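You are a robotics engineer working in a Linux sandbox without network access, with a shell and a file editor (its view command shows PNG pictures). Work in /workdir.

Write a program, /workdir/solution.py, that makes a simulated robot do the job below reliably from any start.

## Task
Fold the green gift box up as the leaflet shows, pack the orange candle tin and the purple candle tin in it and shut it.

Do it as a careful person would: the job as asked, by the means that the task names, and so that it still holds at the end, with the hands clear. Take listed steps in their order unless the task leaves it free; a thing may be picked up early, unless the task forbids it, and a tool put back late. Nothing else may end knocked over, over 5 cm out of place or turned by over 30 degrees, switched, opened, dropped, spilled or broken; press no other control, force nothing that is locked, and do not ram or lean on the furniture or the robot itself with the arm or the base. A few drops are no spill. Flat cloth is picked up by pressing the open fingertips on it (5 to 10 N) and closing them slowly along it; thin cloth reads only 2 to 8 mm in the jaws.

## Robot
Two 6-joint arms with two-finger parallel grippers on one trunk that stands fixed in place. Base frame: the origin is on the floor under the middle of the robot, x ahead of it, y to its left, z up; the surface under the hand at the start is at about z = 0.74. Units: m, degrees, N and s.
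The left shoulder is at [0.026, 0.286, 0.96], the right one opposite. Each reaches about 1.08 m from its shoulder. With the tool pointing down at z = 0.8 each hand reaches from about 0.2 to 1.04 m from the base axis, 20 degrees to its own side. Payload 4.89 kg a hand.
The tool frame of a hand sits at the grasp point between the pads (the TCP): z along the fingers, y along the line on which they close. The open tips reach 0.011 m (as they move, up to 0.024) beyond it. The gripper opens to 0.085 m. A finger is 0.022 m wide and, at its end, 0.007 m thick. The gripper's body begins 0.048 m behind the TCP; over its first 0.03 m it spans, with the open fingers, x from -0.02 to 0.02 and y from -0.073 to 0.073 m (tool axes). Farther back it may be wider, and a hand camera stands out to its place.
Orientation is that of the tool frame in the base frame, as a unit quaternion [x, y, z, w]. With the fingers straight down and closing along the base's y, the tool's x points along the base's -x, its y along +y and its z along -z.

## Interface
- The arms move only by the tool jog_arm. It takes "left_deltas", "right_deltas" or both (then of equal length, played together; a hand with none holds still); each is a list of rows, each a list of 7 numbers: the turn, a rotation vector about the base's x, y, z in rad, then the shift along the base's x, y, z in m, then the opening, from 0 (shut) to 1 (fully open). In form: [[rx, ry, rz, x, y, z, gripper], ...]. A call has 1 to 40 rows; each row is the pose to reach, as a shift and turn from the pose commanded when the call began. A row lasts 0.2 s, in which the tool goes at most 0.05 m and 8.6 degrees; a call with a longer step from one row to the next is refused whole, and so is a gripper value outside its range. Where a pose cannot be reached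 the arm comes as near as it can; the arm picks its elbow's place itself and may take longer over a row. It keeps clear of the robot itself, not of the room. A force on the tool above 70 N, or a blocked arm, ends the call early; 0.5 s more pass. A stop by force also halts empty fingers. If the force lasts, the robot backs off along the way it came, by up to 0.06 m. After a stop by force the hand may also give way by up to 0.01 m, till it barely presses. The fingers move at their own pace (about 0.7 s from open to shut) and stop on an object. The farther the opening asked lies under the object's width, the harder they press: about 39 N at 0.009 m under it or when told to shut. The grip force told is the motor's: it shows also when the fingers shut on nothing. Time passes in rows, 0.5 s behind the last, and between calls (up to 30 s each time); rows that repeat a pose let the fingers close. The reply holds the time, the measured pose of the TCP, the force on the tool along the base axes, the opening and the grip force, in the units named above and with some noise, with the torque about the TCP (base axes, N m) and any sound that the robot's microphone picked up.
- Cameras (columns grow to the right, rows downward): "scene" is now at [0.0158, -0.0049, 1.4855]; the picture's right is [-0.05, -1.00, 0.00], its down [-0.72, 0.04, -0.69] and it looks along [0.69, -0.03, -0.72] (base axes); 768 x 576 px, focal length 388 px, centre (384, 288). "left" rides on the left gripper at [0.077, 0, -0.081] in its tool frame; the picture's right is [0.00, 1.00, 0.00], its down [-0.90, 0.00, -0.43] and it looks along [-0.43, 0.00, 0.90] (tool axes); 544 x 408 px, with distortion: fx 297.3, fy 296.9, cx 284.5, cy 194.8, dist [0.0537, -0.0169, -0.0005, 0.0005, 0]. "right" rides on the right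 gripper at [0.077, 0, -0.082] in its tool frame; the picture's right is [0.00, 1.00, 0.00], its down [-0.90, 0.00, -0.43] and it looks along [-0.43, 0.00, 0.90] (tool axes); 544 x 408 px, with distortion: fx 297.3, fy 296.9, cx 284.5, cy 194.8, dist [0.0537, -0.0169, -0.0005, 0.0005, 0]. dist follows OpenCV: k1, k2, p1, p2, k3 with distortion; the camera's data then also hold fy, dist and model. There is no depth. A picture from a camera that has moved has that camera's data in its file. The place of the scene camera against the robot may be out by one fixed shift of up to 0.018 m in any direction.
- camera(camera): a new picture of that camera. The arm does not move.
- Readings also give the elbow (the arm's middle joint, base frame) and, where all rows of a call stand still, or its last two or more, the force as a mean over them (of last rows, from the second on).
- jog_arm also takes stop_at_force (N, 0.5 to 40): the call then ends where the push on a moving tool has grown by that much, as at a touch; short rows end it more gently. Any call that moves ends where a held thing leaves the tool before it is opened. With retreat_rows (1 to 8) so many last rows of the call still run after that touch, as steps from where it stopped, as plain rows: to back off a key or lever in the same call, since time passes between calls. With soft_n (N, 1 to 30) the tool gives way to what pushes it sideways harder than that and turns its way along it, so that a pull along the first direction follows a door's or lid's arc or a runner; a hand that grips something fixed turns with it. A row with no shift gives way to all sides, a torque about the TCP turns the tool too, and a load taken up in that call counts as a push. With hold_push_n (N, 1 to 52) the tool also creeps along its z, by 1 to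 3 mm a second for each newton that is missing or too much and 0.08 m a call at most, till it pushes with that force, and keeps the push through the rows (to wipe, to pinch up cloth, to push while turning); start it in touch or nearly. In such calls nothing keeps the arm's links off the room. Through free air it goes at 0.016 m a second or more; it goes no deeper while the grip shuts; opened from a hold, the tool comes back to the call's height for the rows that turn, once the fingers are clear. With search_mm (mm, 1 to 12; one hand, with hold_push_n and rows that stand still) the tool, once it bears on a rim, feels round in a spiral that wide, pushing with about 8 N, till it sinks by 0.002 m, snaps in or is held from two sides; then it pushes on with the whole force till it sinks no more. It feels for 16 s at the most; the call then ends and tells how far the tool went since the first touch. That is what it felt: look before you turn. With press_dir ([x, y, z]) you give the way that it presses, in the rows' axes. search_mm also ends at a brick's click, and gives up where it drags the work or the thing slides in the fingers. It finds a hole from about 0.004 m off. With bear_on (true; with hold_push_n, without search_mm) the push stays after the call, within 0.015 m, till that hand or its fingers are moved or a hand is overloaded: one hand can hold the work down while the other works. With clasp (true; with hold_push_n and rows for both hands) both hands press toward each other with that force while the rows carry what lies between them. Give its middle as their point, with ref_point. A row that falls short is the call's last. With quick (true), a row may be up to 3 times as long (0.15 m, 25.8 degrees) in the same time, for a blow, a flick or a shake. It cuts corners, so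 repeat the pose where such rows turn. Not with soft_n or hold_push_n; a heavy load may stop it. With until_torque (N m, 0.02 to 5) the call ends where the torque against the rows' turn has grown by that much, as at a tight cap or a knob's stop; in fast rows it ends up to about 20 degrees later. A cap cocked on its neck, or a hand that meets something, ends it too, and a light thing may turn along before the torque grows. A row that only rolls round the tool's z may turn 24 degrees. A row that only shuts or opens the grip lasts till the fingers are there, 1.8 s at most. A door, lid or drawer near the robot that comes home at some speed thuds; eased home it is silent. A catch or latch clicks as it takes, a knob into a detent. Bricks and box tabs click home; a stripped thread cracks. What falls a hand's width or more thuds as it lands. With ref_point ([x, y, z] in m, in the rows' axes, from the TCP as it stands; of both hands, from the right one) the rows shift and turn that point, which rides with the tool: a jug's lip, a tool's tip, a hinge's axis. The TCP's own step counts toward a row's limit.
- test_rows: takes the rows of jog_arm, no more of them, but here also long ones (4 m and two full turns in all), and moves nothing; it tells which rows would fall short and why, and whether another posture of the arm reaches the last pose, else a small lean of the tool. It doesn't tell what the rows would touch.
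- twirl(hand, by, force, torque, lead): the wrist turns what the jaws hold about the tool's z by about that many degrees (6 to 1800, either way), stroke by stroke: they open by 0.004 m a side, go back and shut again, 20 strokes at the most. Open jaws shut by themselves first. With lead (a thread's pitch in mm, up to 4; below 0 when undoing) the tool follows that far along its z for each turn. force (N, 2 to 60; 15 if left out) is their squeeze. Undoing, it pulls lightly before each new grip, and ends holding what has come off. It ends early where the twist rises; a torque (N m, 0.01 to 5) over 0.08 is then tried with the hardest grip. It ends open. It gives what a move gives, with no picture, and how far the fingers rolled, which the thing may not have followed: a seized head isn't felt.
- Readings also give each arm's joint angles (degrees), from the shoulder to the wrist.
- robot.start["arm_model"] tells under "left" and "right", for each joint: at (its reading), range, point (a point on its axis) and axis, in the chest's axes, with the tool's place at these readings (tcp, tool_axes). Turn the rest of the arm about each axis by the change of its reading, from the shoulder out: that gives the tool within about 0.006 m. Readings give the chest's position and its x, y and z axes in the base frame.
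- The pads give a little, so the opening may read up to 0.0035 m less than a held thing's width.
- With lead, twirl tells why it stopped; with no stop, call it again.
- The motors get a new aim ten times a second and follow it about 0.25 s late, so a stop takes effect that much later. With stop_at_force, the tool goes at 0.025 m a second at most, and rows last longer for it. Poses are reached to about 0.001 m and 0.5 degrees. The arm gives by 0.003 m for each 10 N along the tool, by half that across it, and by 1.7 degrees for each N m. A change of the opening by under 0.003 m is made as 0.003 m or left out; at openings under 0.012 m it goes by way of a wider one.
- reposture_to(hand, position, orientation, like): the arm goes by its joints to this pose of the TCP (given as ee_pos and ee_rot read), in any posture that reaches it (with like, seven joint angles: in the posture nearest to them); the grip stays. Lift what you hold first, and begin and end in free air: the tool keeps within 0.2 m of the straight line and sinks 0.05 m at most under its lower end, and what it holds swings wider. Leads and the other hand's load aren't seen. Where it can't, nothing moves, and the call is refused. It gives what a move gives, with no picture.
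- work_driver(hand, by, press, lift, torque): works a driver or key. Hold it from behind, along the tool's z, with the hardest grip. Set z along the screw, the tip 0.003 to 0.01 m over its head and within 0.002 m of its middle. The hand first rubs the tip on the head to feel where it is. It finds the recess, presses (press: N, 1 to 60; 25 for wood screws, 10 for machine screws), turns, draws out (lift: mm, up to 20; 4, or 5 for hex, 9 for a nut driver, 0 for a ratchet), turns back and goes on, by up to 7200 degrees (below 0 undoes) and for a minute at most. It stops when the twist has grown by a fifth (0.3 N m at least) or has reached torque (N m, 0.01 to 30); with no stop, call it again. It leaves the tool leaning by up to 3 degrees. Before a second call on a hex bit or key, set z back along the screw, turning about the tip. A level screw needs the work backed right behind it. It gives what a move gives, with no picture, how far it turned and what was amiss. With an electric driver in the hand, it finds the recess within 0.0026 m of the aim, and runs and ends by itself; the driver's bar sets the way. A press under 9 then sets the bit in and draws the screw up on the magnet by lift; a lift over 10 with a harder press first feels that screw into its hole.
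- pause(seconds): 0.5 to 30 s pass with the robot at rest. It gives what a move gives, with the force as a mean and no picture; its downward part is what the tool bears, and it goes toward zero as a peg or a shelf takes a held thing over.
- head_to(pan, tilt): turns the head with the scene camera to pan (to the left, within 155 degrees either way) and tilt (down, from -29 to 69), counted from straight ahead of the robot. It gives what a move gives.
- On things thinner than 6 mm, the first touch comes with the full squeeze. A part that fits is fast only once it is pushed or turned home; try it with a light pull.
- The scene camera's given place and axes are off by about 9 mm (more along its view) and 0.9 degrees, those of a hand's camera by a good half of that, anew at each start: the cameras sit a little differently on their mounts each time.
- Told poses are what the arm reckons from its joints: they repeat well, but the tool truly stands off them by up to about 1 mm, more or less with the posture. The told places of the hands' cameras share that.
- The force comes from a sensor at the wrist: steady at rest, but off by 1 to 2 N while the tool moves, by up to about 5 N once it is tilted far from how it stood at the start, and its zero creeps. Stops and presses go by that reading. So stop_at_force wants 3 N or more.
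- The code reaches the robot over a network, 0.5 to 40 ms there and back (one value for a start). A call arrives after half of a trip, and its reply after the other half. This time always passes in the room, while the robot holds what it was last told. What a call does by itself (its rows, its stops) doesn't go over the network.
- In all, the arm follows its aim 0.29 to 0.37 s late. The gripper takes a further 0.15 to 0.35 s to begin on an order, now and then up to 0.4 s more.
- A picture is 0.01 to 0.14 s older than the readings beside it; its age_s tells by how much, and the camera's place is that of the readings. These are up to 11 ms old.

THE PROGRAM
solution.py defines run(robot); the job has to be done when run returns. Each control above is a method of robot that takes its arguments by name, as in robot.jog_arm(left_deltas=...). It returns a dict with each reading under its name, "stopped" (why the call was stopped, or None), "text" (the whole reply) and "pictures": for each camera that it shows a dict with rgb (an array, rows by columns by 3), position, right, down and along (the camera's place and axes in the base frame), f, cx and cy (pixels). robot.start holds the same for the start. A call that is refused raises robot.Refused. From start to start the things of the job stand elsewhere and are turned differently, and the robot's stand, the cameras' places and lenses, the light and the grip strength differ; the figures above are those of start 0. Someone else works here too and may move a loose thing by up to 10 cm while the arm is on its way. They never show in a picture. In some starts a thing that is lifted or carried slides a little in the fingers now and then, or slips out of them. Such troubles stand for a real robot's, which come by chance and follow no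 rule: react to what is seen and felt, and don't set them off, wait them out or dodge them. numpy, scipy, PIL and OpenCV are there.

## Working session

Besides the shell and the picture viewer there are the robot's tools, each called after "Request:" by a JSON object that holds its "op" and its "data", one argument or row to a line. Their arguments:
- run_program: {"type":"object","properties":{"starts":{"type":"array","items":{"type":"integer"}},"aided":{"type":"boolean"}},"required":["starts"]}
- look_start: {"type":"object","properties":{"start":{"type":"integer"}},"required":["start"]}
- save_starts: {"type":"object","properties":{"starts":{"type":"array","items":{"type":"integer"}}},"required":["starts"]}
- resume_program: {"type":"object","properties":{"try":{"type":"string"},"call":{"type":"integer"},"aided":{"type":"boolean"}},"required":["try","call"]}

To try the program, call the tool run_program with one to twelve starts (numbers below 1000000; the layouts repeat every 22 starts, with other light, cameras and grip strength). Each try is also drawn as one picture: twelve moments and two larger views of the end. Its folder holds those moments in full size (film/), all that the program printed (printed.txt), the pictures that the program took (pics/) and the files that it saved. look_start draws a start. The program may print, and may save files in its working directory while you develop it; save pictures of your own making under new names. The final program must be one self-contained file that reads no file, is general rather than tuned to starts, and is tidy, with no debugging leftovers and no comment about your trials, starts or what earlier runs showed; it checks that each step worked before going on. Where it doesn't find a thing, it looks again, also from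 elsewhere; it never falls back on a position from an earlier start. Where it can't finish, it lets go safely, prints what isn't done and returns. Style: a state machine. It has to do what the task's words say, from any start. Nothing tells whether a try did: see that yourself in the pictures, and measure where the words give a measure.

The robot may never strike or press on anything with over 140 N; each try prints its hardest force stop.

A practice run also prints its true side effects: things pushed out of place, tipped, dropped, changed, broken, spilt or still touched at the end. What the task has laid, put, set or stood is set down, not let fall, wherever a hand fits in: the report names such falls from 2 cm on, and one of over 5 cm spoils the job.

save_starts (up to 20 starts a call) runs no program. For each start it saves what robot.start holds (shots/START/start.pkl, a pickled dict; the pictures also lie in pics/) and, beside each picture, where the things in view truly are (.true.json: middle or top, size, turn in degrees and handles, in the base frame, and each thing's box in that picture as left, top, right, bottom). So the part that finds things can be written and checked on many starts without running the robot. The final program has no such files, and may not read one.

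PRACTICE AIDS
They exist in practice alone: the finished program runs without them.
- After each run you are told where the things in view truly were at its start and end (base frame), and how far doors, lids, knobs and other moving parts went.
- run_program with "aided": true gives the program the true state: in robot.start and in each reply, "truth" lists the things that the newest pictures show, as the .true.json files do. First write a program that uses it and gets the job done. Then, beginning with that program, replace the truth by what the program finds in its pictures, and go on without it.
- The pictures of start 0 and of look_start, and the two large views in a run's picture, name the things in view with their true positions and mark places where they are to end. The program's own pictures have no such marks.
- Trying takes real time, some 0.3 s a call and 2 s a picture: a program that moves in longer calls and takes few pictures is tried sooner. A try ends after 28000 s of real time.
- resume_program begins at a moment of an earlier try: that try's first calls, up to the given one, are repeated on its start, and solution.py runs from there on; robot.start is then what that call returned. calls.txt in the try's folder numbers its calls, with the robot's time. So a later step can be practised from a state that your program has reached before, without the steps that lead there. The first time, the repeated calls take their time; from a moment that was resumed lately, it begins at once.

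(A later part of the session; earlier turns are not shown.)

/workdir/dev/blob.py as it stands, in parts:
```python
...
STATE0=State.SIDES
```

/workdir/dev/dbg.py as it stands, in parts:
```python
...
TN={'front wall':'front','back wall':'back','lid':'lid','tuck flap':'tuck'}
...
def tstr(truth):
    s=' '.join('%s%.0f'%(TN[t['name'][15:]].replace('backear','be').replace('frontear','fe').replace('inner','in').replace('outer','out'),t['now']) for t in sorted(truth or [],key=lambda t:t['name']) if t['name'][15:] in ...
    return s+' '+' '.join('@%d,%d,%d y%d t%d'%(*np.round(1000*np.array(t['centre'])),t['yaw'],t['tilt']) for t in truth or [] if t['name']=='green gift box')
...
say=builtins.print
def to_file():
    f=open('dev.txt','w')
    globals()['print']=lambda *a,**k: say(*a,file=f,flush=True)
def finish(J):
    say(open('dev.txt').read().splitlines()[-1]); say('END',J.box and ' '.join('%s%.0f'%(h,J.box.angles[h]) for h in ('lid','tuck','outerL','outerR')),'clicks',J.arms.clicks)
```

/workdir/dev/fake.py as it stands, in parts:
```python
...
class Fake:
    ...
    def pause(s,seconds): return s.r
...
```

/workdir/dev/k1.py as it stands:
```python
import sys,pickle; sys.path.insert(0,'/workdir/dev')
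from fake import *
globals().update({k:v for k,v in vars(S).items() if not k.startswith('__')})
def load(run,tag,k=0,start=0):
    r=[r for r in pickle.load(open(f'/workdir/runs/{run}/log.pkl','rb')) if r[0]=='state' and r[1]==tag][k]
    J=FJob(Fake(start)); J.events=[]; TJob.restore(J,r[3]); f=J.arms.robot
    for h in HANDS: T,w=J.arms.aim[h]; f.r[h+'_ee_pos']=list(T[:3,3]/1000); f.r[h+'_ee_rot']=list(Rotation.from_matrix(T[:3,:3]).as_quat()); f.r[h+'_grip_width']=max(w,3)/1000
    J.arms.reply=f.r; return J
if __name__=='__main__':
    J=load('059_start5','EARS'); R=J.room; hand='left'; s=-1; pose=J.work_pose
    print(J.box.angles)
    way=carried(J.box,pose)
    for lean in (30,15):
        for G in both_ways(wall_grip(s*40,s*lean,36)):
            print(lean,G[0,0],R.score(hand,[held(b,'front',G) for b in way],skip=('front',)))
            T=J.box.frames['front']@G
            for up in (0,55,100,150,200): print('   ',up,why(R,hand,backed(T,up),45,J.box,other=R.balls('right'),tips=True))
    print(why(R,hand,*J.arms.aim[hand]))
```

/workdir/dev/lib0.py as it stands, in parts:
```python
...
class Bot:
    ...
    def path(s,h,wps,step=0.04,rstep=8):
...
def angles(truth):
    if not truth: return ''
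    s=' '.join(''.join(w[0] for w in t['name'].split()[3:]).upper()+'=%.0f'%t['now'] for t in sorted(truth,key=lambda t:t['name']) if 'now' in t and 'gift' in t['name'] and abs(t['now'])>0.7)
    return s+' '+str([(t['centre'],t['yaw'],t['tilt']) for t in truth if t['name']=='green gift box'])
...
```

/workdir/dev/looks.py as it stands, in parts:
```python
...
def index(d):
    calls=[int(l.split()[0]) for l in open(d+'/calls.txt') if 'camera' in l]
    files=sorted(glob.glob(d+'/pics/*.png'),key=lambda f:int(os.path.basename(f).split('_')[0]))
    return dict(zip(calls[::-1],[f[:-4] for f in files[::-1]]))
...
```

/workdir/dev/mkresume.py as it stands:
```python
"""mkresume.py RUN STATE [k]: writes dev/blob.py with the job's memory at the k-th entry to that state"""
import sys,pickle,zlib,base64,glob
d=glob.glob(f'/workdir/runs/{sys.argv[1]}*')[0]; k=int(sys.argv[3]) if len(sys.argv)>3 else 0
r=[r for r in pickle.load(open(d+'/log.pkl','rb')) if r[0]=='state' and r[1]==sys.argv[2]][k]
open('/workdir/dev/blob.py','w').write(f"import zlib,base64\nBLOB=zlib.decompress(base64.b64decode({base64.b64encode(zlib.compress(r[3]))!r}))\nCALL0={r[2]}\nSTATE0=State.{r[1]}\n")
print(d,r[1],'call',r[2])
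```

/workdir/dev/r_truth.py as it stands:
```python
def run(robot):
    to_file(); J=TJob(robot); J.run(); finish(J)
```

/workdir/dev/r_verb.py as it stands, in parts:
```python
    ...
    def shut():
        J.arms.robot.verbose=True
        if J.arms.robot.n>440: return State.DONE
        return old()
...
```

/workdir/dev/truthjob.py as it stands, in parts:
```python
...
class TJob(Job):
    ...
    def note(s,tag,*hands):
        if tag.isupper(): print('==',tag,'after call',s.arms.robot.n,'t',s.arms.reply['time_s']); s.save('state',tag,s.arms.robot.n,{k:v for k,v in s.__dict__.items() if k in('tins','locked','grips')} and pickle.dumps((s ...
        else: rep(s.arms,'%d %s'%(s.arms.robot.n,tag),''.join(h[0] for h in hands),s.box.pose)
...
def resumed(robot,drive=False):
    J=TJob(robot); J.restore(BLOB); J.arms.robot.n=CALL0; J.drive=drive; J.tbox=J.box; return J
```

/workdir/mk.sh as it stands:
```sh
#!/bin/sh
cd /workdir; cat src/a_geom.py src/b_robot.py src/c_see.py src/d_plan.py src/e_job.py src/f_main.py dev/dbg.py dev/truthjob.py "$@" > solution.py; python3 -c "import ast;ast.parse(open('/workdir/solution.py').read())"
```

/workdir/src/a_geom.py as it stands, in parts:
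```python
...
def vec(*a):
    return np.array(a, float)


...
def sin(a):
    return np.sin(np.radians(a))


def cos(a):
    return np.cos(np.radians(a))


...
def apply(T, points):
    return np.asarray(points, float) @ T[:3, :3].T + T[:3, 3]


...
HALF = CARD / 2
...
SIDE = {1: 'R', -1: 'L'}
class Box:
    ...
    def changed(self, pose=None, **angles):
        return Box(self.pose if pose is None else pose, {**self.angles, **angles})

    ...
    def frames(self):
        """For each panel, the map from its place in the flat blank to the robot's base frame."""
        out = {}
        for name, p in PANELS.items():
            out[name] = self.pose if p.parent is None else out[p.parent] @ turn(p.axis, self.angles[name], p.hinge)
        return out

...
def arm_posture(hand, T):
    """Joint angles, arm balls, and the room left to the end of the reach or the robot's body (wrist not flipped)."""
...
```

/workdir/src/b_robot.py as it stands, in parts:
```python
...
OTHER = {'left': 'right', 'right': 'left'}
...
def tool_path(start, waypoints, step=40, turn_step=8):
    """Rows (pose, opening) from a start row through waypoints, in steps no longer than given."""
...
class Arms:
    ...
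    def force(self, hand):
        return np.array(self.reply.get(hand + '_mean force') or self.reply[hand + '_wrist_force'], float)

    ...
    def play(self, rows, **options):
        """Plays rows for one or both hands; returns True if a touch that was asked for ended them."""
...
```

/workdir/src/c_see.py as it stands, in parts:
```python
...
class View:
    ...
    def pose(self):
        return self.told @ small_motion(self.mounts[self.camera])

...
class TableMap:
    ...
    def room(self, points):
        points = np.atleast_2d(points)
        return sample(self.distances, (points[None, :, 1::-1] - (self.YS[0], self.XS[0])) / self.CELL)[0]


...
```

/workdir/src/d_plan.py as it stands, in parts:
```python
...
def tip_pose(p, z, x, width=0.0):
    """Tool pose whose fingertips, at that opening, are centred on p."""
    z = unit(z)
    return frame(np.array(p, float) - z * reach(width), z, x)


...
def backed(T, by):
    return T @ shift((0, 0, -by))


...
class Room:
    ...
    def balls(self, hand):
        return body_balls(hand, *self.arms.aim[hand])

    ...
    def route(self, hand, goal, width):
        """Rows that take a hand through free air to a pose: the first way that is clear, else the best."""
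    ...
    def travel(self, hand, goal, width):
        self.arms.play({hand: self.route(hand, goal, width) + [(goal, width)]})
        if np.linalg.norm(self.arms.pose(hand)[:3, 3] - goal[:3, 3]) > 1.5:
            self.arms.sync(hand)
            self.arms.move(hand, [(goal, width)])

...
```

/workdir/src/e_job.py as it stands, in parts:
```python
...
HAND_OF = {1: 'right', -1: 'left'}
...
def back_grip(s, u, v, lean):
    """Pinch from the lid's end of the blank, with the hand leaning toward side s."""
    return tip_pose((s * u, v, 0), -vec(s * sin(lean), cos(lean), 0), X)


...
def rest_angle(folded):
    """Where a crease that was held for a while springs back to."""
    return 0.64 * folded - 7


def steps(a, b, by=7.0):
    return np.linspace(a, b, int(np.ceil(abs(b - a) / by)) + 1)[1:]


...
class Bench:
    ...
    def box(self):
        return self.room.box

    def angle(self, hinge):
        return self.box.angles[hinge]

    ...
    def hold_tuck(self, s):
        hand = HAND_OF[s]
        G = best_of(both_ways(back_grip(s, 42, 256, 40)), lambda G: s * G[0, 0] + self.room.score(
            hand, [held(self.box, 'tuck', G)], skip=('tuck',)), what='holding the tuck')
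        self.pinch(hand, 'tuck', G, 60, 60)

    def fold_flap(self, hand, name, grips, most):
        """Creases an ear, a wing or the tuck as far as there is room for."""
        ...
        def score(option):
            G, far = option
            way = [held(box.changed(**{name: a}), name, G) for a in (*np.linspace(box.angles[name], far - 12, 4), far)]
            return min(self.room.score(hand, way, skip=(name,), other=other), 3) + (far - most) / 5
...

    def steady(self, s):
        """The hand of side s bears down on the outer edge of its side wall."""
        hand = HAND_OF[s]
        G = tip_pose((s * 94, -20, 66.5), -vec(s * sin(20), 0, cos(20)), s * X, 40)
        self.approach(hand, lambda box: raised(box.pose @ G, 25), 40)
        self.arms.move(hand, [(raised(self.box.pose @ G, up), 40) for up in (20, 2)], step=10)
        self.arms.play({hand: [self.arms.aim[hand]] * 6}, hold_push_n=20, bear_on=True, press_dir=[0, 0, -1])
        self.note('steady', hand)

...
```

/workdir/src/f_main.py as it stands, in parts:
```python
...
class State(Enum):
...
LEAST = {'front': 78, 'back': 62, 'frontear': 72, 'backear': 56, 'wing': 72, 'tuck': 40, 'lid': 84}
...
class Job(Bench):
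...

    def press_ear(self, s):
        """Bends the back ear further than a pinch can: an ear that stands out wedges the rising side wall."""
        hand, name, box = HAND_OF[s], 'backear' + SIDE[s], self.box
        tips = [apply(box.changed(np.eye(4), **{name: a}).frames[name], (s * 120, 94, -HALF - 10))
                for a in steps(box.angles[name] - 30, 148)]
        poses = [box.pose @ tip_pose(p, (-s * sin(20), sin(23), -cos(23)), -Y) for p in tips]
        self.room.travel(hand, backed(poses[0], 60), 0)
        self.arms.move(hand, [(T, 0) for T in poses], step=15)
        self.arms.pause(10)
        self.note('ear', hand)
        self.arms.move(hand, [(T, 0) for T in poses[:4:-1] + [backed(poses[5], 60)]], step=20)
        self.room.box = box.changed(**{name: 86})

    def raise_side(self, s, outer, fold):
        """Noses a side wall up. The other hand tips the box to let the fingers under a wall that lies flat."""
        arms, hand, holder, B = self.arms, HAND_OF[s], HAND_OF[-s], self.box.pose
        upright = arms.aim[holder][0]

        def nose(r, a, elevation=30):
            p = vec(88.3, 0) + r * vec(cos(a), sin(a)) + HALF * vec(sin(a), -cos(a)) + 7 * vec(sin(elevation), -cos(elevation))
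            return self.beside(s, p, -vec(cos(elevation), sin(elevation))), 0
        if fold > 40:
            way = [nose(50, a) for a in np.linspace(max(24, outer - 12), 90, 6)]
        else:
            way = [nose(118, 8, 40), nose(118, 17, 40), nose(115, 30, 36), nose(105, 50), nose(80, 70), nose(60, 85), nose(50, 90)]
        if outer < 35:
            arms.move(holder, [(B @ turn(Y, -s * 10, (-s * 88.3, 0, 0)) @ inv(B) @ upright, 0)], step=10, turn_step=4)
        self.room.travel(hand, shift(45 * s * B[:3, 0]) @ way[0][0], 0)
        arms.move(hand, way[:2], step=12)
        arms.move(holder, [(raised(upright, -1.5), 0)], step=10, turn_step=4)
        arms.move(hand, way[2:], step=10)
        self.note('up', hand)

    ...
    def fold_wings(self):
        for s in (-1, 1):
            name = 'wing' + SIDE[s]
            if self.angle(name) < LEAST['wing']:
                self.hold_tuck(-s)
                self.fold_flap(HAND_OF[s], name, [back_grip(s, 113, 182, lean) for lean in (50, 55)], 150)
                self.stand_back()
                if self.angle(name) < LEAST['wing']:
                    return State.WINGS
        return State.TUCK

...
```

```bash
cd /workdir; for s in 446 440; do echo "#### $s"; awk '/== SHUT/{p=1} p' runs/063_start$s/dev.txt | sed 's/back[0-9]* front[0-9]*//; s/[bf]e[LR][0-9]* //g; s/out[LR]90 //g' | cut -c1-190; done; grep -n -B6 -A8 "missed the purple" runs/063_start440/dev.txt | cut -c1-120
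```

```text
#### 446
== SHUT after call 357 t 695.8
     . 358 jog_arm l[654  99 854][ 0  0 -1]  inL90 wingL86 topL89 lid2 inR89 wingR86 topR91 tuck56 @670,-2,741 y-90 t0
     . 359 camera  inL90 wingL86 topL89 lid2 inR89 wingR86 topR91 tuck56 @670,-2,741 y-90 t0
     . 360 camera  inL90 wingL86 topL89 lid2 inR89 wingR86 topR91 tuck56 @670,-2,741 y-90 t0
     . 361 camera  inL90 wingL86 topL89 lid2 inR89 wingR86 topR91 tuck56 @670,-2,741 y-90 t0
361 look err [ 1.9 -0.2] -0.1 |  inL90 wingL86 topL89 lid2 inR89 wingR86 topR91 tuck56 @670,-2,741 y-90 t0
     . 362 jog_arm l[652  99 831][-1  0 -1]  inL90 wingL86 topL89 lid2 inR89 wingR86 topR91 tuck56 @670,-2,741 y-90 t0
     . 363 jog_arm l[653  99 828][-4  1 20]  inL90 wingL86 topL89 lid2 inR89 wingR86 topR91 tuck56 @670,-2,741 y-90 t0
363 steady l[-94 -19  66] F[ 0 -3 16] w41 |  inL90 wingL86 topL89 lid2 inR89 wingR86 topR91 tuck56 @670,-2,741 y-90 t0 
     . 364 jog_arm r[697  -2 975][0 0 1]  inL90 wingL86 topL89 lid2 inR89 wingR86 topR91 tuck56 @670,-2,741 y-90 t0
     . 365 jog_arm r[696  -3 915][ 0 -1  0]  inL90 wingL86 topL89 lid2 inR89 wingR86 topR91 tuck56 @670,-2,741 y-90 t0
     . 366 jog_arm r[647  -3 880][-3  0  2]  inL88 wingL88 topL92 lid45 inR89 wingR88 topR91 tuck93 @669,-3,741 y-91 t0
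     . 367 jog_arm r[629  -2 852][0 0 3]  inL88 wingL88 topL92 lid73 inR89 wingR89 topR91 tuck103 @669,-3,741 y-91 t0
     . 368 jog_arm r[631  -2 844][-1 -1  4]  inL88 wingL88 topL92 lid84 inR89 wingR89 topR91 tuck95 @669,-3,741 y-91 t0
368 down r[  0 -46  84] F[ 1 -1  4] w55 |  inL88 wingL88 topL92 lid84 inR89 wingR89 topR91 tuck95 @669,-3,741 y-91 t0 
     . 369 jog_arm r[633  -2 833][ 0 -1  4]  inL88 wingL88 topL92 lid91 inR89 wingR89 topR91 tuck88 @669,-3,741 y-91 t0
369 home r[  0 -44  73] F[1 0 4] w56 |  inL88 wingL88 topL92 lid91 inR89 wingR89 topR91 tuck88 @669,-3,741 y-91 t0 stopped in row 6 (righ
     . 370 pause  inL88 wingL88 topL92 lid91 inR89 wingR89 topR91 tuck88 @669,-3,741 y-91 t0
     . 371 jog_arm r[631  -3 863][-1 -1  1]  inL88 wingL88 topL92 lid91 inR89 wingR89 topR91 tuck88 @669,-3,741 y-91 t0
   !! 372 746.4 stopped in row 2 (left hand): the held thing left the tool; the commanded pose is now the measured one
     . 372 jog_arm l[651 100 849][-2 -1  0]  inL88 wingL88 topL92 lid91 inR89 wingR89 topR91 tuck88 @669,-3,741 y-91 t0
     . 373 jog_arm l[654  99 859][-1  0 -1]  inL88 wingL88 topL92 lid91 inR89 wingR89 topR91 tuck88 @669,-3,741 y-91 t0
     . 374 jog_arm l[654  99 859][-1  0 -1]  inL88 wingL88 topL92 lid91 inR89 wingR89 topR91 tuck88 @669,-3,741 y-91 t0
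     . 375 jog_arm l[ 563  333 1097][-1  0  0]  inL88 wingL88 topL92 lid91 inR89 wingR89 topR91 tuck88 @669,-3,741 y-91 t0
     . 376 jog_arm r[ 562 -333 1095][ 1  1 -1] inL88 wingL88 topL92 inR89 wingR89 topR91 @669,-3,741 y-91 t0
     . 377 jog_arm r[ 563 -333 1096][ 0  1 -1] inL88 wingL88 topL92 inR89 wingR89 topR91 @669,-3,741 y-91 t0
     . 378 camera inL88 wingL88 topL92 inR89 wingR89 topR91 @669,-3,741 y-91 t0
     . 379 camera inL88 wingL88 topL92 inR89 wingR89 topR91 @669,-3,741 y-91 t0
     . 380 camera inL88 wingL88 topL92 inR89 wingR89 topR91 
380 look err [ 3.4 -0.2] 0.1 | inL88 wingL88 topL92 inR89 wingR89 topR91 @669,-3,741 y-91 t0
== SHUT after call 380 t 754.2
The box is folded, packed and shut.
#### 440
== SHUT after call 384 t 733.1
     . 385 jog_arm l[649  97 854][0 0 0]  inL87 wingL86 topL92 lid2 inR89 wingR86 topR90 tuck57 @669,-4,741 y-89 t0
     . 386 camera  inL87 wingL86 topL92 lid2 inR89 wingR86 topR90 tuck57 @669,-4,741 y-89 t0
     . 387 camera  inL87 wingL86 topL92 lid2 inR89 wingR86 topR90 tuck57 @669,-4,741 y-89 t0
     . 388 camera  inL87 wingL86 topL92 lid2 inR89 wingR86 topR90 tuck57 @669,-4,741 y-89 t0
388 look err [ 1.2 -0.6] 0.5 |  inL87 wingL86 topL92 lid2 inR89 wingR86 topR90 tuck57 @669,-4,741 y-89 t0
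     . 389 jog_arm l[648  97 831][-1 -1  0]  inL87 wingL86 topL92 lid2 inR89 wingR86 topR90 tuck57 @669,-4,741 y-89 t0
     . 390 jog_arm l[649  97 827][-3  0 19]  inL87 wingL86 topL92 lid1 inR89 wingR86 topR90 tuck57 @670,-4,741 y-89 t0
390 steady l[-94 -19  65] F[ 0 -2 16] w42 |  inL87 wingL86 topL92 lid1 inR89 wingR86 topR90 tuck57 @670,-4,741 y-89 t0 
     . 391 jog_arm r[698  -5 975][ 0  0 -2]  inL87 wingL86 topL92 lid1 inR89 wingR86 topR90 tuck57 @670,-4,741 y-89 t0
     . 392 jog_arm r[698  -5 915][ 0  0 -1]  inL87 wingL86 topL92 lid1 inR89 wingR86 topR90 tuck57 @670,-4,741 y-89 t0
   !! 393 749.1 stopped in row 15 (left hand): the held thing left the tool; the commanded pose is now the measured one
     . 393 jog_arm r[635  -8 904][1 0 0]  inL86 wingL86 topL94 lid26 inR89 wingR86 topR90 tuck57 @651,-12,741 y-101 t0
     . 394 jog_arm r[630  -5 896][ 1 -1  1]  inL86 wingL88 topL94 lid33 inR89 wingR87 topR90 tuck57 @642,-14,741 y-106 t0
     . 395 jog_arm r[643  -5 868][3 2 3]  inL86 wingL88 topL94 lid38 inR89 wingR88 topR90 tuck152 @642,-15,741 y-106 t0
     . 396 jog_arm r[636  -5 857][-2 -2 28]  inL86 wingL88 topL94 lid55 inR89 wingR88 topR90 tuck115 @642,-15,741 y-106 t0
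396 down r[ -1 -38  99] F[ 2 -2 28] w67 |  inL86 wingL88 topL94 lid55 inR89 wingR88 topR90 tuck115 @642,-15,741 y-106 t0 
   !! 397 770.2 stopped in row 6 (right hand): the held thing left the tool; the commanded pose is now the measured one
     . 397 jog_arm r[632  -5 827][-2  0  2]  inL86 wingL89 topL94 lid85 inR89 wingR89 topR90 tuck95 @659,-16,741 y-95 t0
     . 398 jog_arm r[632  -5 827][-1  0  2]  inL86 wingL89 topL94 lid85 inR89 wingR89 topR90 tuck94 @659,-16,741 y-95 t0
     . 399 jog_arm r[631  -5 827][-2  0  2]  inL86 wingL89 topL94 lid85 inR89 wingR89 topR90 tuck94 @659,-16,741 y-95 t0
399 home r[  0 -45  67] F[ 0 -1  2] w55 |  inL86 wingL89 topL94 lid85 inR89 wingR89 topR90 tuck94 @659,-16,741 y-95 t0 
     . 400 pause  inL86 wingL89 topL94 lid92 inR89 wingR89 topR90 tuck88 @659,-16,741 y-95 t0
     . 401 jog_arm r[631  -5 856][ 0  0 -2]  inL86 wingL89 topL94 lid90 inR89 wingR89 topR90 tuck89 @659,-16,741 y-95 t0
     . 402 jog_arm l[648  97 834][ 0 -1  1]  inL86 wingL89 topL94 lid90 inR89 wingR89 topR90 tuck89 @659,-16,741 y-95 t0
While shutting the lid: a hand did not get where it was sent.
TROUBLE 402 a hand did not get where it was sent shut/shut/lift_off/move/play
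   at l[-94 -20  72] F[ 1 -1  1] w39 r[ -1 -45  96] F[ 0  0 -2] w56 |  inL86 wingL89 topL94 lid90 inR89 wingR89 topR90 tuck89 @659,-16,741 y-95 t0 
     . 403 jog_arm l[647 118 891][ 0 -1  0]  inL86 wingL89 topL94 lid90 inR89 wingR89 topR90 tuck89 @659,-16,741 y-95 t0
     . 404 jog_arm l[ 562  332 1096][ 0 -1  0]  inL86 wingL89 topL94 lid90 inR89 wingR89 topR90 tuck89 @659,-16,741 y-95 t0
     . 405 jog_arm r[ 564 -333 1095][ 1  0 -1] inL86 wingL89 topL94 lid90 inR89 wingR89 topR90 @659,-16,741 y-95 t0
     . 406 camera inL86 wingL89 topL94 lid90 inR89 wingR89 topR90 @659,-16,741 y-95 t0
     . 407 camera inL86 wingL89 topL94 lid90 inR89 wingR89 topR90 @659,-16,741 y-95 t0
     . 408 camera inL86 wingL89 topL94 lid90 inR89 wingR89 topR90 
408 look err [ 2.3 -0.5] -0.0 topL-4 innerL+4 | inL86 wingL89 topL94 lid90 inR89 wingR89 topR90 @659,-16,741 y-95 t0
== SHUT after call 408 t 798.3
The box is folded, packed and shut.
87-276 steady r[ 94 -19  65] F[ 0 -3 16] w41 | back90 front89 feL90 inL87 outL90 topL92 lid1 inR89 outR90 topR90 @662,-3
88-287 look err [ 2.  -0.8] -0.0 | feL90 inL87 wingL-2 outL90 topL92 lid1 inR89 outR90 topR90 @662,-3,741 y-90 t0
89-   tin orange [682.5  40.3] [-44.1  18.5]
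90-== PACK after call 287 t 557.8
91-   tin purple right True [ 765.2 -331.4] [-1.8  0.6] []
92-292 tin r[327 102   6] F[ 0  0 -1] w49 | back90 front89 wingL-2 lid1 inR89 outR90 topR90 @662,-3,741 y-90 t0 
93:While packing the tins: the right hand missed the purple tin.
94:TROUBLE 292 the right hand missed the purple tin pack/take_tin
95-   at l[-331 -101  345] F[ 0 -1  1] w85 r[327 102   6] F[ 0  0 -1] w49 | back90 front89 wingL-2 lid1 inR89 outR90 top
96-298 look err [ 2. -1.] 0.0 | inL87 wingL-2 outL90 topL92 lid1 inR89 outR90 topR90 @662,-3,741 y-90 t0
97-   tin purple [ 762.6 -251.1] []
98-== PACK after call 298 t 572.4
99-   tin purple right True [ 760.7 -249.7] [-2.3  0.3] []
100-303 tin r[246  97   9] F[ 0  0 -1] w55 | back90 front89 inL87 outL90 topL92 lid1 inR89 outR90 topR90 @662,-3,741 y-9
101-308 look err [ 0.8 -0.7] 0.1 front+8 | back90 front89 inL87 wingL-2 outL90 topL92 lid1 feR90 inR89 outR90 topR90 @66
102-310 set r[16 -8 12] F[ 1  0 -1] w55 | back90 front89 feL90 inL87 outL90 topL92 lid1 feR90 inR89 outR90 topR90 @662,-
```

```bash
cd /workdir; python3 dev/mkresume.py 063_start440 SHUT; cat > dev/r_fine.py <<'EOF'
def fine(J,every=2):
    A=J.arms; old=A.move
    def move(hand,waypoints,step=40,turn_step=8,**o):
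        if step==6:
            rows=tool_path(A.aim[hand],waypoints,step,turn_step)
            for i in range(0,min(len(rows),24),every):
                A.play({hand:rows[i:i+every]}); t={TN[x['name'][15:]]:x['now'] for x in A.reply['truth'] if x['name'][15:] in TN}
                say(i,np.round(A.force('right'),1),np.round(A.force('left'),1),*['%s %.1f'%(k,t.get(k,-99)) for k in('back','lid','wingL','wingR','outerL','outerR','topL','topR')],tstr(A.reply['truth'])[-24:])
            raise SystemExit
        return old(hand,waypoints,step,turn_step,**o)
    A.move=move
def run(robot):
    to_file(); J=resumed(robot); fine(J,1)
    try: J.shut()
    except SystemExit: pass
EOF
./mk.sh dev/blob.py dev/r_fine.py
```

```text
/workdir/runs/063_start440 SHUT call 384
```

Request:
{"op": "resume_program", "data": {
  "try": "063_start440",
  "call": 384,
  "aided": true
}}

```text
start 440: the program ran to its end; ended at 770 s after 32 calls; force stops 0; side effects: gift box lid is still touched; gift box flap is still touched; gift box left side is still touched; gift box left roll is still touched; picture: runs/064_start440/film.png
truly, at the start (base frame, m): green gift box middle [0.752, -0.037, 0.741], turned -53.0 degrees; candle tin middle [0.816, 0.269, 0.751], turned -140.0 degrees; green gift box inside top [0.755, -0.035, 0.743], turned -53.0 degrees; candle tin middle [0.738, -0.296, 0.751], turned -2.0 degrees; green gift box right front ear middle [0.748, -0.176, 0.741], turned to -0.0 degrees (shut 90.0, open 0.0); green gift box left inner wall middle [0.635, 0.119, 0.741], turned to 0.0 degrees (shut 90.0, open 0.0); green gift box right inner wall middle [0.868, -0.193, 0.741], turned to 0.0 degrees (shut 90.0, open 0.0); green gift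 box right wall top middle [0.847, -0.164, 0.741], turned to 0.0 degrees (shut 90.0, open 0.0); green gift box left wall top middle [0.656, 0.09, 0.741], turned to 0.0 degrees (shut 90.0, open 0.0); green gift box right outer wall middle [0.825, -0.135, 0.741], turned to -0.0 degrees (shut 90.0, open 0.0); new cartridge middle [0.773, -0.585, 0.774], turned -90.0 degrees; green gift box left back ear middle [0.755, 0.102, 0.741], turned to 0.0 degrees (shut 90.0, open 0.0); green gift box left outer wall middle [0.679, 0.061, 0.741], turned to -0.0 degrees (shut 90.0, open 0.0); green gift box front wall middle [0.682, -0.089, 0.741], turned to 0.0 degrees (shut 90.0, open 0.0); dome nut middle [0.675, -0.605, 0.758], turned -90.0 degrees; green gift box left lid wing middle [0.83, 0.148, 0.741], turned to 0.0 degrees (shut 90.0, open 0.0)
truly, at the end (base frame, m): green gift box middle [0.667, -0.006, 0.741], turned -91.0 degrees; candle tin middle [0.676, 0.038, 0.754], turned -135.0 degrees; green gift box inside top [0.671, -0.006, 0.743], turned -91.0 degrees; candle tin middle [0.657, -0.021, 0.754], turned 26.0 degrees; green gift box left lid wing middle [0.667, 0.072, 0.829], turned to 88.6 degrees (shut 90.0, open 0.0); green gift box tuck flap middle [0.62, -0.005, 0.871], turned to 70.6 degrees (shut 90.0, open 0.0); green gift box left wall top middle [0.669, 0.079, 0.808], turned to 94.3 degrees (shut 90.0, open 0.0); green gift box lid middle [0.683, -0.006, 0.846], turned to 42.7 degrees (shut 90.0, open 0.0); green gift box left outer wall middle [0.669, 0.083, 0.775], turned to 90.1 degrees (shut 90.0, open 0.0); green gift box left inner wall middle [0.668, 0.076, 0.775], turned to 86.1 degrees (shut 90.0, open 0.0); green gift box right lid wing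 middle [0.664, -0.083, 0.829], turned to 88.1 degrees (shut 90.0, open 0.0); green gift box front wall middle [0.613, -0.005, 0.775], turned to 89.5 degrees (shut 90.0, open 0.0); green gift box right wall top middle [0.666, -0.091, 0.808], turned to 90.4 degrees (shut 90.0, open 0.0); green gift box back wall middle [0.72, -0.007, 0.775], turned to 91.1 degrees (shut 90.0, open 0.0); green gift box right inner wall middle [0.666, -0.087, 0.776], turned to 89.0 degrees (shut 90.0, open 0.0); green gift box right front ear middle [0.635, -0.09, 0.774], turned to 89.5 degrees (shut 90.0, open 0.0)
truly, parts that move: green gift box right front ear turns from 90 (shut) to 0 (open) degrees: -0 at the start, -22.2 to 139.7 on the way, 89.5 at the end; green gift box left inner wall turns from 90 (shut) to 0 (open) degrees: 0 at the start, -1.2 to 108.9 on the way, 86.1 at the end; green gift box right inner wall turns from 90 (shut) to 0 (open) degrees: 0 at the start, -1.2 to 99.5 on the way, 89 at the end; green gift box right wall top turns from 90 (shut) to 0 (open) degrees: 0 at the start, -1.1 to 97.9 on the way, 90.4 at the end; green gift box left wall top turns from 90 (shut) to 0 (open) degrees: 0 at the start, -1.1 to 99.3 on the way, 94.3 at the end; green gift box right outer wall turns from 90 (shut) to 0 (open) degrees: -0 at the start, -0.8 to 90.1 on the way, 89.6 at the end; green gift box left back ear turns from 90 (shut) to 0 (open) degrees: 0 at the start, -0.2 to 148.2 on the way, 89.5 at the end; green gift box left outer wall turns from 90 (shut) to 0 (open) degrees: -0 at the start, -0.7 to 90.4 on the way, 90.1 at the end
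-0.7] [-4.3 -0.4 20.1] back 91.1 lid 16.2 wingL 85.6 wingR 85.8 outerL 90.3 outerR -99.0 topL 92.1 topR 90.4 ck57 @670,-4,741 y-89 t0
8 [ 2.2 -1.2 -0.3] [-4.5  0.  20.3] back 91.1 lid 20.2 wingL 85.6 wingR 85.8 outerL 90.3 outerR -99.0 topL 92.1 topR 90.4 ck57 @670,-4,741 y-89 t0
9 [ 1.2 -0.5  0.2] [-4.4 -0.1 20.9] back 91.1 lid 24.0 wingL 85.6 wingR 85.8 outerL 90.3 outerR -99.0 topL 92.1 topR 90.4 ck57 @670,-4,741 y-89 t0
10 [ 3.9 -0.9  1.4] [-3.6 -0.1 19.8] back 91.2 lid 25.7 wingL 86.1 wingR 85.8 outerL 90.3 outerR -99.0 topL 93.0 topR 90.4 ck57 @669,-4,741 y-90 t0
11 [ 6.3 -3.4  5.4] [-3.1 -0.6 19.7] back 91.2 lid 26.9 wingL 86.4 wingR 85.8 outerL 90.3 outerR -99.0 topL 94.3 topR 90.4 ck57 @667,-5,742 y-91 t0
12 [ 1.1 -0.1  0.7] [-3.1 -0.3 19.4] back 91.1 lid 33.4 wingL 88.0 wingR 87.4 outerL 90.2 outerR -99.0 topL 94.3 topR 90.4 ck57 @667,-5,741 y-91 t0
13 [ 1.  -0.6  1.1] [-3.4 -0.6 19.6] back 91.1 lid 37.0 wingL 88.5 wingR 87.8 outerL 90.2 outerR -99.0 topL 94.3 topR 90.4 ck57 @667,-5,741 y-91 t0
14 [ 0.8 -0.3  1.4] [-3.2 -0.4 19.7] back 91.1 lid 40.7 wingL 88.6 wingR 88.1 outerL 90.1 outerR -99.0 topL 94.3 topR 90.4 ck57 @667,-5,741 y-91 t0
15 [ 0.2 -0.5  0.9] [-3.2 -0.5 19.6] back 91.1 lid 41.1 wingL 88.6 wingR 88.1 outerL 90.1 outerR -99.0 topL 94.3 topR 90.4 ck57 @667,-5,741 y-91 t0
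16 [ 0.2 -0.4  1.4] [-3.6 -0.3 20. ] back 91.1 lid 41.1 wingL 88.6 wingR 88.1 outerL 90.1 outerR -99.0 topL 94.3 topR 90.4 ck57 @667,-5,741 y-91 t0
17 [ 0.2 -0.2  1.1] [-3.4 -0.3 19.8] back 91.1 lid 40.4 wingL 88.6 wingR 88.1 outerL 90.1 outerR -99.0 topL 94.3 topR 90.4 ck57 @667,-5,741 y-91 t0
18 [ 0.9 -1.2  0.2] [-3.4 -0.4 19.6] back 91.1 lid 41.2 wingL 88.6 wingR 88.1 outerL 90.1 outerR -99.0 topL 94.3 topR 90.4 ck57 @667,-6,741 y-91 t0
19 [ 1.1 -1.  -0.8] [-3.4 -0.3 19.6] back 91.1 lid 41.3 wingL 88.6 wingR 88.1 outerL 90.1 outerR -99.0 topL 94.3 topR 90.4 ck57 @667,-6,741 y-91 t0
20 [ 0.3 -0.3  0.4] [-2.9 -0.3 19.2] back 91.1 lid 42.0 wingL 88.6 wingR 88.1 outerL 90.1 outerR -99.0 topL 94.3 topR 90.4 ck65 @667,-6,741 y-91 t0
21 [-0.2 -0.3  0.4] [-3.1 -0.2 19.5] back 91.1 lid 40.7 wingL 88.6 wingR 88.1 outerL 90.1 outerR -99.0 topL 94.3 topR 90.4 ck65 @667,-6,741 y-91 t0
22 [ 0.6 -0.3 -0.1] [-3.1 -0.2 19.5] back 91.1 lid 41.9 wingL 88.6 wingR 88.1 outerL 90.1 outerR -99.0 topL 94.3 topR 90.4 ck64 @667,-6,741 y-91 t0
23 [-1.4 -0.6  1. ] [-2.7 -0.2 19.5] back 91.1 lid 42.7 wingL 88.6 wingR 88.1 outerL 90.1 outerR -99.0 topL 94.3 topR 90.4 ck71 @667,-6,741 y-91 t0
```

```bash
cd /workdir; cat > dev/k4.py <<'EOF'
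import sys; sys.path.insert(0,'/workdir/dev')
from k1 import *
for run in ('063_start440','061_start9'):
  for s in (-1,1):
    J=load(run,'WINGS'); R=J.room; hand=HAND_OF[s]; name='wing'+SIDE[s]
    if s==1: R.box=J.box.changed(wingL=90)
    J.hold_tuck(-s); box=J.box; other=R.balls(OTHER[hand])
    res=[]
    for az in (20,35,50,65):
      for el in (20,35,50):
        z=-vec(s*cos(el)*sin(az),-cos(el)*cos(az),sin(el))
        for xn,x in (('up',Z),('down',-Z),('out',s*X),('in',-s*X)):
            way=[]
            for a in (60,90,120,140,156):
                b=box.changed(**{name:a}); p=apply(b.changed(np.eye(4)).frames[name],(s*120,178,-HALF-8))
                way.append((box.pose@tip_pose(p,z,x),b))
            res.append((round(R.score(hand,way[1:],0,other=other),1),az,el,xn,round(R.score(hand,way[1:],0,skip=(name,),other=other),1)))
    print(run,s,sorted(res)[::-1][:14])
EOF
python3 dev/k4.py
```

```text
063_start440 -1 [(np.float64(27.4), 50, 20, 'out', np.float64(27.4)), (np.float64(27.4), 50, 20, 'in', np.float64(27.4)), (np.float64(27.4), 50, 20, 'down', np.float64(27.4)), (np.float64(24.8), 35, 20, 'down', np.float64(31.0)), (np.float64(24.5), 35, 20, 'out', np.float64(28.2)), (np.float64(24.5), 35, 20, 'in', np.float64(28.2)), (np.float64(22.8), 50, 35, 'down', np.float64(23.2)), (np.float64(21.2), 50, 35, 'up', np.float64(21.2)), (np.float64(21.1), 35, 35, 'down', np.float64(33.7)), (np.float64(21.0), 20, 20, 'out', np.float64(31.5)), (np.float64(21.0), 20, 20, 'in', np.float64(31.5)), (np.float64(20.9), 20, 20, 'down', np.float64(33.1)), (np.float64(20.6), 50, 35, 'out', np.float64(21.9)), (np.float64(20.6), 50, 35, 'in', np.float64(21.9))]
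063_start440 1 [(np.float64(26.5), 50, 20, 'out', np.float64(26.5)), (np.float64(26.5), 50, 20, 'in', np.float64(26.5)), (np.float64(26.5), 50, 20, 'down', np.float64(26.5)), (np.float64(24.8), 35, 20, 'down', np.float64(30.7)), (np.float64(24.5), 35, 20, 'out', np.float64(28.2)), (np.float64(24.5), 35, 20, 'in', np.float64(28.2)), (np.float64(22.8), 50, 35, 'down', np.float64(23.2)), (np.float64(21.9), 50, 35, 'up', np.float64(21.9)), (np.float64(21.1), 35, 35, 'down', np.float64(33.7)), (np.float64(21.0), 20, 20, 'out', np.float64(31.6)), (np.float64(21.0), 20, 20, 'in', np.float64(31.6)), (np.float64(20.9), 20, 20, 'down', np.float64(33.0)), (np.float64(20.6), 50, 35, 'out', np.float64(21.9)), (np.float64(20.6), 50, 35, 'in', np.float64(21.9))]
061_start9 -1 [(np.float64(26.9), 50, 20, 'out', np.float64(26.9)), (np.float64(26.9), 50, 20, 'in', np.float64(26.9)), (np.float64(26.9), 50, 20, 'down', np.float64(26.9)), (np.float64(24.8), 35, 20, 'down', np.float64(30.8)), (np.float64(24.5), 35, 20, 'out', np.float64(28.2)), (np.float64(24.5), 35, 20, 'in', np.float64(28.2)), (np.float64(22.8), 50, 35, 'down', np.float64(23.1)), (np.float64(22.0), 50, 35, 'up', np.float64(22.0)), (np.float64(21.1), 35, 35, 'down', np.float64(33.7)), (np.float64(21.0), 20, 20, 'out', np.float64(30.2)), (np.float64(21.0), 20, 20, 'in', np.float64(30.2)), (np.float64(20.9), 20, 20, 'down', np.float64(32.4)), (np.float64(20.6), 50, 35, 'out', np.float64(21.8)), (np.float64(20.6), 50, 35, 'in', np.float64(21.8))]
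061_start9 1 [(np.float64(26.9), 50, 20, 'out', np.float64(26.9)), (np.float64(26.9), 50, 20, 'in', np.float64(26.9)), (np.float64(26.9), 50, 20, 'down', np.float64(26.9)), (np.float64(24.8), 35, 20, 'down', np.float64(31.1)), (np.float64(24.5), 35, 20, 'out', np.float64(28.2)), (np.float64(24.5), 35, 20, 'in', np.float64(28.2)), (np.float64(22.8), 50, 35, 'down', np.float64(23.1)), (np.float64(22.0), 50, 35, 'up', np.float64(22.0)), (np.float64(21.1), 35, 35, 'down', np.float64(33.7)), (np.float64(21.0), 20, 20, 'out', np.float64(30.2)), (np.float64(21.0), 20, 20, 'in', np.float64(30.2)), (np.float64(20.9), 20, 20, 'down', np.float64(32.4)), (np.float64(20.6), 50, 35, 'out', np.float64(21.8)), (np.float64(20.6), 50, 35, 'in', np.float64(21.8))]
```

```bash
cd /workdir; python3 - <<'EOF'
p='/workdir/src/f_main.py'; s=open(p).read()
a=s.index('    def press_ear(self, s):'); b=s.index('    def raise_side(')
s=s[:a]+'''    def press_ear(self, s):
        """A back ear that stands out would wedge the rising side wall."""
        self.overbend(HAND_OF[s], 'backear' + SIDE[s], (s * 120, 94, -11.5), (-s * sin(20), sin(23), -cos(23)), -Y, 148)

'''+s[b:]
s=s.replace('''        for s in (-1, 1):
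            name = 'wing' + SIDE[s]
            if self.angle(name) < LEAST['wing']:
                self.hold_tuck(-s)
                self.fold_flap(HAND_OF[s], name, [back_grip(s, 113, 182, lean) for lean in (50, 55)], 150)
''','''        """A wing has to rest square to the lid, or it catches on the top of the side wall."""
        for s in (-1, 1):
            name = 'wing' + SIDE[s]
            if self.angle(name) < LEAST['wing']:
                self.hold_tuck(-s)
                self.fold_flap(HAND_OF[s], name, [back_grip(s, 113, 182, lean) for lean in (50, 55)], 140)
                self.overbend(HAND_OF[s], name, (s * 122, 178, -8.5), (-s * 0.5, 0.7, -0.5), -Z, 153)
''')
open(p,'w').write(s)
p='/workdir/src/e_job.py'; s=open(p).read()
s=s.replace('''    def steady(self, s):''','''    def overbend(self, hand, name, spot, z, x, most):
        """Shut fingertips, at a spot of a creased flap and with these axes, bend it further than a pinch can."""
        box = self.box

        def pose(angle):
            return box.pose @ tip_pose(apply(box.changed(np.eye(4), **{name: angle}).frames[name], spot), z, x)
        begin, end = box.angles[name] - 24, rest_angle(most) - 8
        self.room.travel(hand, backed(pose(begin), 60), 0)
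        self.arms.move(hand, [(pose(a), 0) for a in (begin, *steps(begin, most))], step=15)
        self.arms.pause(10)
        self.note('overbend', hand)
        self.arms.move(hand, [(pose(a), 0) for a in steps(most, end)] + [(backed(pose(end), 60), 0)], step=20)
        self.room.box = box.changed(**{name: rest_angle(most)})

    def steady(self, s):''')
open(p,'w').write(s)
EOF
./mk.sh dev/r_truth.py; cat > dev/k5.py <<'EOF'
import sys; sys.path.insert(0,'/workdir/dev')
from k1 import *
for run in ('063_start440','061_start9'):
    J=load(run,'WINGS'); old=J.room.travel
    def tr(hand,goal,w):
        rows=J.room.route(hand,goal,w); print(hand,len(rows),np.round(arm_posture(hand,goal)[0]).astype(int)); old(hand,goal,w)
    J.room.travel=tr
    print(J.fold_wings(),J.arms.robot.worst)
EOF
python3 dev/k5.py; python3 dev/mkresume.py 063_start440 WINGS
```

```text
right 7 [  3  27  86 117  50 -86]
left 7 [  -6   32   95  122   40 -100]
left 5 [  3  32 131 218  62 -18]
left 9 [-19  -6 108 103  61 -86]
right 7 [-19  -6 108 104  62 -85]
left 7 [  3  27  86 118  50 -86]
right 7 [  -7   32   95  121   40 -100]
right 5 [  2  32 131 218  61 -19]
right 9 [-19  -6 108 104  62 -85]
left 7 [-19  -6 108 103  61 -86]
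State.TUCK (21, 'right', 'fold_flap/crease/crease/guide/move', [36, 45, 83, 134, 141, 83], 93)
right 7 [  3  31  80 115  50 -86]
left 7 [  -6   36   88  119   40 -100]
left 5 [  2  34 125 214  61 -18]
left 9 [-20  -7 108 106  61 -82]
right 7 [-20  -7 108 106  61 -82]
left 7 [  3  31  79 115  50 -86]
right 7 [ -6  36  89 119  40 -99]
right 5 [  2  34 126 215  61 -18]
right 9 [-20  -7 108 106  61 -82]
left 7 [-20  -7 108 106  61 -82]
State.TUCK (21, 'left', 'fold_flap/crease/crease/guide/move', [35, 48, 77, 133, 141, 81], 108)
/workdir/runs/063_start440 WINGS call 318
```

```bash
cd /workdir; cat > dev/r_resv.py <<'EOF'
def run(robot):
    to_file(); J=resumed(robot); old=J.shut; n=[0]
    def shut():
        J.arms.robot.verbose=True; n[0]+=1
        if n[0]>3: return State.DONE
        return old()
    J.shut=shut; J.run(STATE0); finish(J)
EOF
./mk.sh dev/blob.py dev/r_resv.py; cat > dev/show.sh <<'EOF'
#!/bin/sh
d=$(ls -d /workdir/runs/${1:-*}* | tail -1); sed 's/back[0-9]* front[0-9]*//; s/[bf]e[LR][0-9]* //g; s/out[LR]90 //g; s/in[LR][0-9]* //g' $d/dev.txt | grep -v '\. [0-9]* camera' | cut -c1-170
EOF
chmod +x dev/show.sh
```

```text
(no output)
```

Request:
{"op": "resume_program", "data": {
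  "try": "063_start440",
  "call": 318,
  "aided": true
}}

```text
start 440: the program ran to its end; ended at 824 s after 98 calls; force stops 0; side effects: none; picture: runs/065_start440/film.png
truly, at the start (base frame, m): green gift box middle [0.752, -0.037, 0.741], turned -53.0 degrees; candle tin middle [0.816, 0.269, 0.751], turned -140.0 degrees; green gift box inside top [0.755, -0.035, 0.743], turned -53.0 degrees; candle tin middle [0.738, -0.296, 0.751], turned -2.0 degrees; green gift box right front ear middle [0.748, -0.176, 0.741], turned to -0.0 degrees (shut 90.0, open 0.0); green gift box left inner wall middle [0.635, 0.119, 0.741], turned to 0.0 degrees (shut 90.0, open 0.0); green gift box right inner wall middle [0.868, -0.193, 0.741], turned to 0.0 degrees (shut 90.0, open 0.0); green gift box right wall top middle [0.847, -0.164, 0.741], turned to 0.0 degrees (shut 90.0, open 0.0); green gift box left wall top middle [0.656, 0.09, 0.741], turned to 0.0 degrees (shut 90.0, open 0.0); green gift box right outer wall middle [0.825, -0.135, 0.741], turned to -0.0 degrees (shut 90.0, open 0.0); new cartridge middle [0.773, -0.585, 0.774], turned -90.0 degrees; green gift box left back ear middle [0.755, 0.102, 0.741], turned to 0.0 degrees (shut 90.0, open 0.0); green gift box left outer wall middle [0.679, 0.061, 0.741], turned to -0.0 degrees (shut 90.0, open 0.0); green gift box front wall middle [0.682, -0.089, 0.741], turned to 0.0 degrees (shut 90.0, open 0.0); dome nut middle [0.675, -0.605, 0.758], turned -90.0 degrees; green gift box left lid wing middle [0.83, 0.148, 0.741], turned to 0.0 degrees (shut 90.0, open 0.0)
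truly, at the end (base frame, m): green gift box right wall top middle [0.671, -0.09, 0.809], turned to 90.4 degrees (shut 90.0, open 0.0); green gift box left wall top middle [0.669, 0.081, 0.808], turned to 92.1 degrees (shut 90.0, open 0.0); green gift box right outer wall middle [0.671, -0.093, 0.775], turned to 89.6 degrees (shut 90.0, open 0.0); green gift box right lid wing middle [0.672, -0.082, 0.781], turned to 90.0 degrees (shut 90.0, open 0.0); green gift box right inner wall middle [0.671, -0.086, 0.776], turned to 89.0 degrees (shut 90.0, open 0.0); green gift box left outer wall middle [0.669, 0.084, 0.775], turned to 89.6 degrees (shut 90.0, open 0.0); green gift box left lid wing middle [0.671, 0.072, 0.781], turned to 90.6 degrees (shut 90.0, open 0.0); green gift box left inner wall middle [0.669, 0.077, 0.775], turned to 87.3 degrees (shut 90.0, open 0.0); dome nut middle [0.675, -0.605, 0.758], turned -90.0 degrees
truly, parts that move: green gift box right front ear turns from 90 (shut) to 0 (open) degrees: -0 at the start, -22.2 to 139.7 on the way, 89.5 at the end; green gift box left inner wall turns from 90 (shut) to 0 (open) degrees: 0 at the start, -1.2 to 108.9 on the way, 87.3 at the end; green gift box right inner wall turns from 90 (shut) to 0 (open) degrees: 0 at the start, -1.2 to 99.5 on the way, 89 at the end; green gift box right wall top turns from 90 (shut) to 0 (open) degrees: 0 at the start, -1.1 to 97.9 on the way, 90.4 at the end; green gift box left wall top turns from 90 (shut) to 0 (open) degrees: 0 at the start, -1.1 to 99.3 on the way, 92.1 at the end; green gift box right outer wall turns from 90 (shut) to 0 (open) degrees: -0 at the start, -0.8 to 90.1 on the way, 89.6 at the end; green gift box left back ear turns from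 90 (shut) to 0 (open) degrees: 0 at the start, -0.2 to 148.2 on the way, 89.5 at the end; green gift box left outer wall turns from 90 (shut) to 0 (open) degrees: -0 at the start, -0.7 to 90.4 on the way, 89.6 at the end
The box is folded, packed and shut.
END lid90 tuck88 outerL90 outerR90 clicks 0
```

```bash
cd /workdir; dev/show.sh
```

```text
== WINGS after call 318 t 599.4
322 look err [ 2.2 -1.1] -0.3 |  wingL-2 topL92 lid1 topR90 @662,-3,741 y-90 t0
324 pinch r[ 42  50 201] F[ 0  1 -1] w3 |  wingL-2 topL92 topR90 tuck1 @663,-3,742 y-90 t0 
327 pinch l[-113   53  128] F[ 0 -1  0] w3 | back90 topL92 lid1 topR90 @664,-3,742 y-90 t0 
329 crease l[-50  30 128] F[-5  0  1] w3 |  wingL140 topL92 lid2 topR90 @666,-5,742 y-90 t0 
335 overbend l[-40  25 123] F[-2 -2  0] w0 |  wingL152 topL92 lid2 topR90 @666,-4,742 y-90 t0 
343 look err [ 1.9 -1. ] 0.3 | wingL91 topL92 lid2 topR90 @666,-3,741 y-90 t0
347 look err [ 1.8 -0.6] -0.2 |  wingL91 topL92 lid2 topR90 @666,-3,741 y-90 t0
349 pinch l[-42  48 202] F[1 0 1] w3 |  wingL91 topL92 lid1 topR90 @666,-4,742 y-90 t0 
352 pinch r[113  51 128] F[ 0  1 -1] w3 | back90 wingL91 topL92 lid2 topR90 @667,-3,742 y-90 t0 
354 crease r[ 49  27 128] F[ 0 -2  4] w3 |  wingL91 topL92 lid2 wingR140 topR90 @669,-4,742 y-90 t0 
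360 overbend r[ 40  22 123] F[ 2 -1  1] w0 |  wingL91 topL92 lid2 wingR151 topR90 @668,-3,742 y-90 t0 
368 look err [ 1.8 -0.1] 0.4 | wingL91 topL92 lid2 wingR90 topR90 @667,-4,741 y-90 t0
== TUCK after call 368 t 722.3
372 look err [ 1.3 -1. ] 0.7 |  wingL91 topL92 lid2 wingR90 topR90 @667,-4,741 y-90 t0
374 steady l[-94 -20  66] F[ 0 -3 17] w41 |  wingL91 topL92 lid2 wingR90 topR90 @667,-4,741 y-90 t0 
378 look err [ 0.9 -1.9] 0.4 |  wingL91 topL92 lid2 wingR90 topR90 @667,-4,741 y-90 t0
380 pinch r[ 16  49 199] F[ 0 -1 -1] w3 |  wingL91 topL92 wingR90 topR90 @667,-4,741 y-90 t0 
382 crease r[ 16  24 167] F[ 2 -1  3] w3 |  wingL91 topL92 lid3 wingR90 topR90 tuck97 @670,-4,742 y-89 t0 
   !! 386 757.1 stopped in row 2 (left hand): the held thing left the tool; the commanded pose is now the measured one
393 look err [ 2.3 -0.8] -0.2 | wingL91 topL92 lid2 wingR90 topR90 tuck57 @670,-4,741 y-89 t0
== SHUT after call 393 t 764.6
     . 394 jog_arm l[651  97 854][-1  0  1]  wingL91 topL92 lid2 wingR90 topR90 tuck57 @670,-4,741 y-89 t0
397 look err [ 0.9 -2. ] 0.7 |  wingL91 topL92 lid2 wingR90 topR90 tuck57 @670,-4,741 y-89 t0
     . 398 jog_arm l[648  95 831][ 0 -1  0]  wingL91 topL92 lid2 wingR90 topR90 tuck57 @670,-4,741 y-89 t0
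     . 399 jog_arm l[649  95 829][-2  1 17]  wingL91 topL92 lid1 wingR90 topR90 tuck57 @670,-4,741 y-89 t0
399 steady l[-94 -19  67] F[ 0 -3 16] w40 |  wingL91 topL92 lid1 wingR90 topR90 tuck57 @670,-4,741 y-89 t0 
     . 400 jog_arm r[700  -6 975][ 0 -1 -2]  wingL91 topL92 lid1 wingR90 topR90 tuck57 @670,-4,741 y-89 t0
     . 401 jog_arm r[700  -6 916][ 0  0 -1]  wingL91 topL92 lid1 wingR90 topR90 tuck57 @670,-4,741 y-89 t0
     . 402 jog_arm r[650  -7 880][-2  0  2]  wingL91 topL92 lid44 wingR90 topR90 tuck97 @670,-4,741 y-90 t0
     . 403 jog_arm r[631  -7 852][0 0 1]  wingL91 topL92 lid71 wingR90 topR90 tuck103 @670,-4,741 y-90 t0
     . 404 jog_arm r[634  -7 844][-1  0  1]  wingL91 topL92 lid84 wingR90 topR90 tuck95 @670,-4,741 y-90 t0
404 down r[  0 -43  84] F[ 0 -1  1] w54 |  wingL91 topL92 lid84 wingR90 topR90 tuck95 @670,-4,741 y-90 t0 
     . 405 jog_arm r[635  -7 834][ 0 -1  2]  wingL91 topL92 lid91 wingR90 topR90 tuck88 @670,-4,741 y-90 t0
405 home r[  0 -42  74] F[1 0 2] w55 |  wingL91 topL92 lid91 wingR90 topR90 tuck88 @670,-4,741 y-90 t0 stopped in row 6 (righ
     . 406 pause  wingL91 topL92 lid91 wingR90 topR90 tuck88 @670,-4,741 y-90 t0
     . 407 jog_arm r[634  -8 863][ 0 -1 -2]  wingL91 topL92 lid91 wingR90 topR90 tuck88 @670,-4,741 y-90 t0
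   !! 408 815.6 stopped in row 2 (left hand): the held thing left the tool; the commanded pose is now the measured one
     . 408 jog_arm l[648  95 849][ 1 -1  1]  wingL91 topL92 lid91 wingR90 topR90 tuck88 @670,-5,741 y-90 t0
     . 409 jog_arm l[649  95 859][ 0 -1  0]  wingL91 topL92 lid91 wingR90 topR90 tuck88 @670,-5,741 y-90 t0
     . 410 jog_arm l[649  95 859][ 0 -1  0]  wingL91 topL92 lid91 wingR90 topR90 tuck88 @670,-5,741 y-90 t0
     . 411 jog_arm l[ 563  332 1097][-1 -1  1]  wingL91 topL92 lid91 wingR90 topR90 tuck88 @670,-5,741 y-90 t0
     . 412 jog_arm r[ 562 -334 1095][ 0  0 -1] wingL91 topL92 wingR90 topR90 @670,-5,741 y-90 t0
     . 413 jog_arm r[ 564 -333 1095][ 0  0 -1] wingL91 topL92 wingR90 topR90 @670,-5,741 y-90 t0
416 look err [ 1.7 -0.8] 0.6 | wingL91 topL92 wingR90 topR90 @670,-5,741 y-90 t0
== SHUT after call 416 t 823.3
The box is folded, packed and shut.
```

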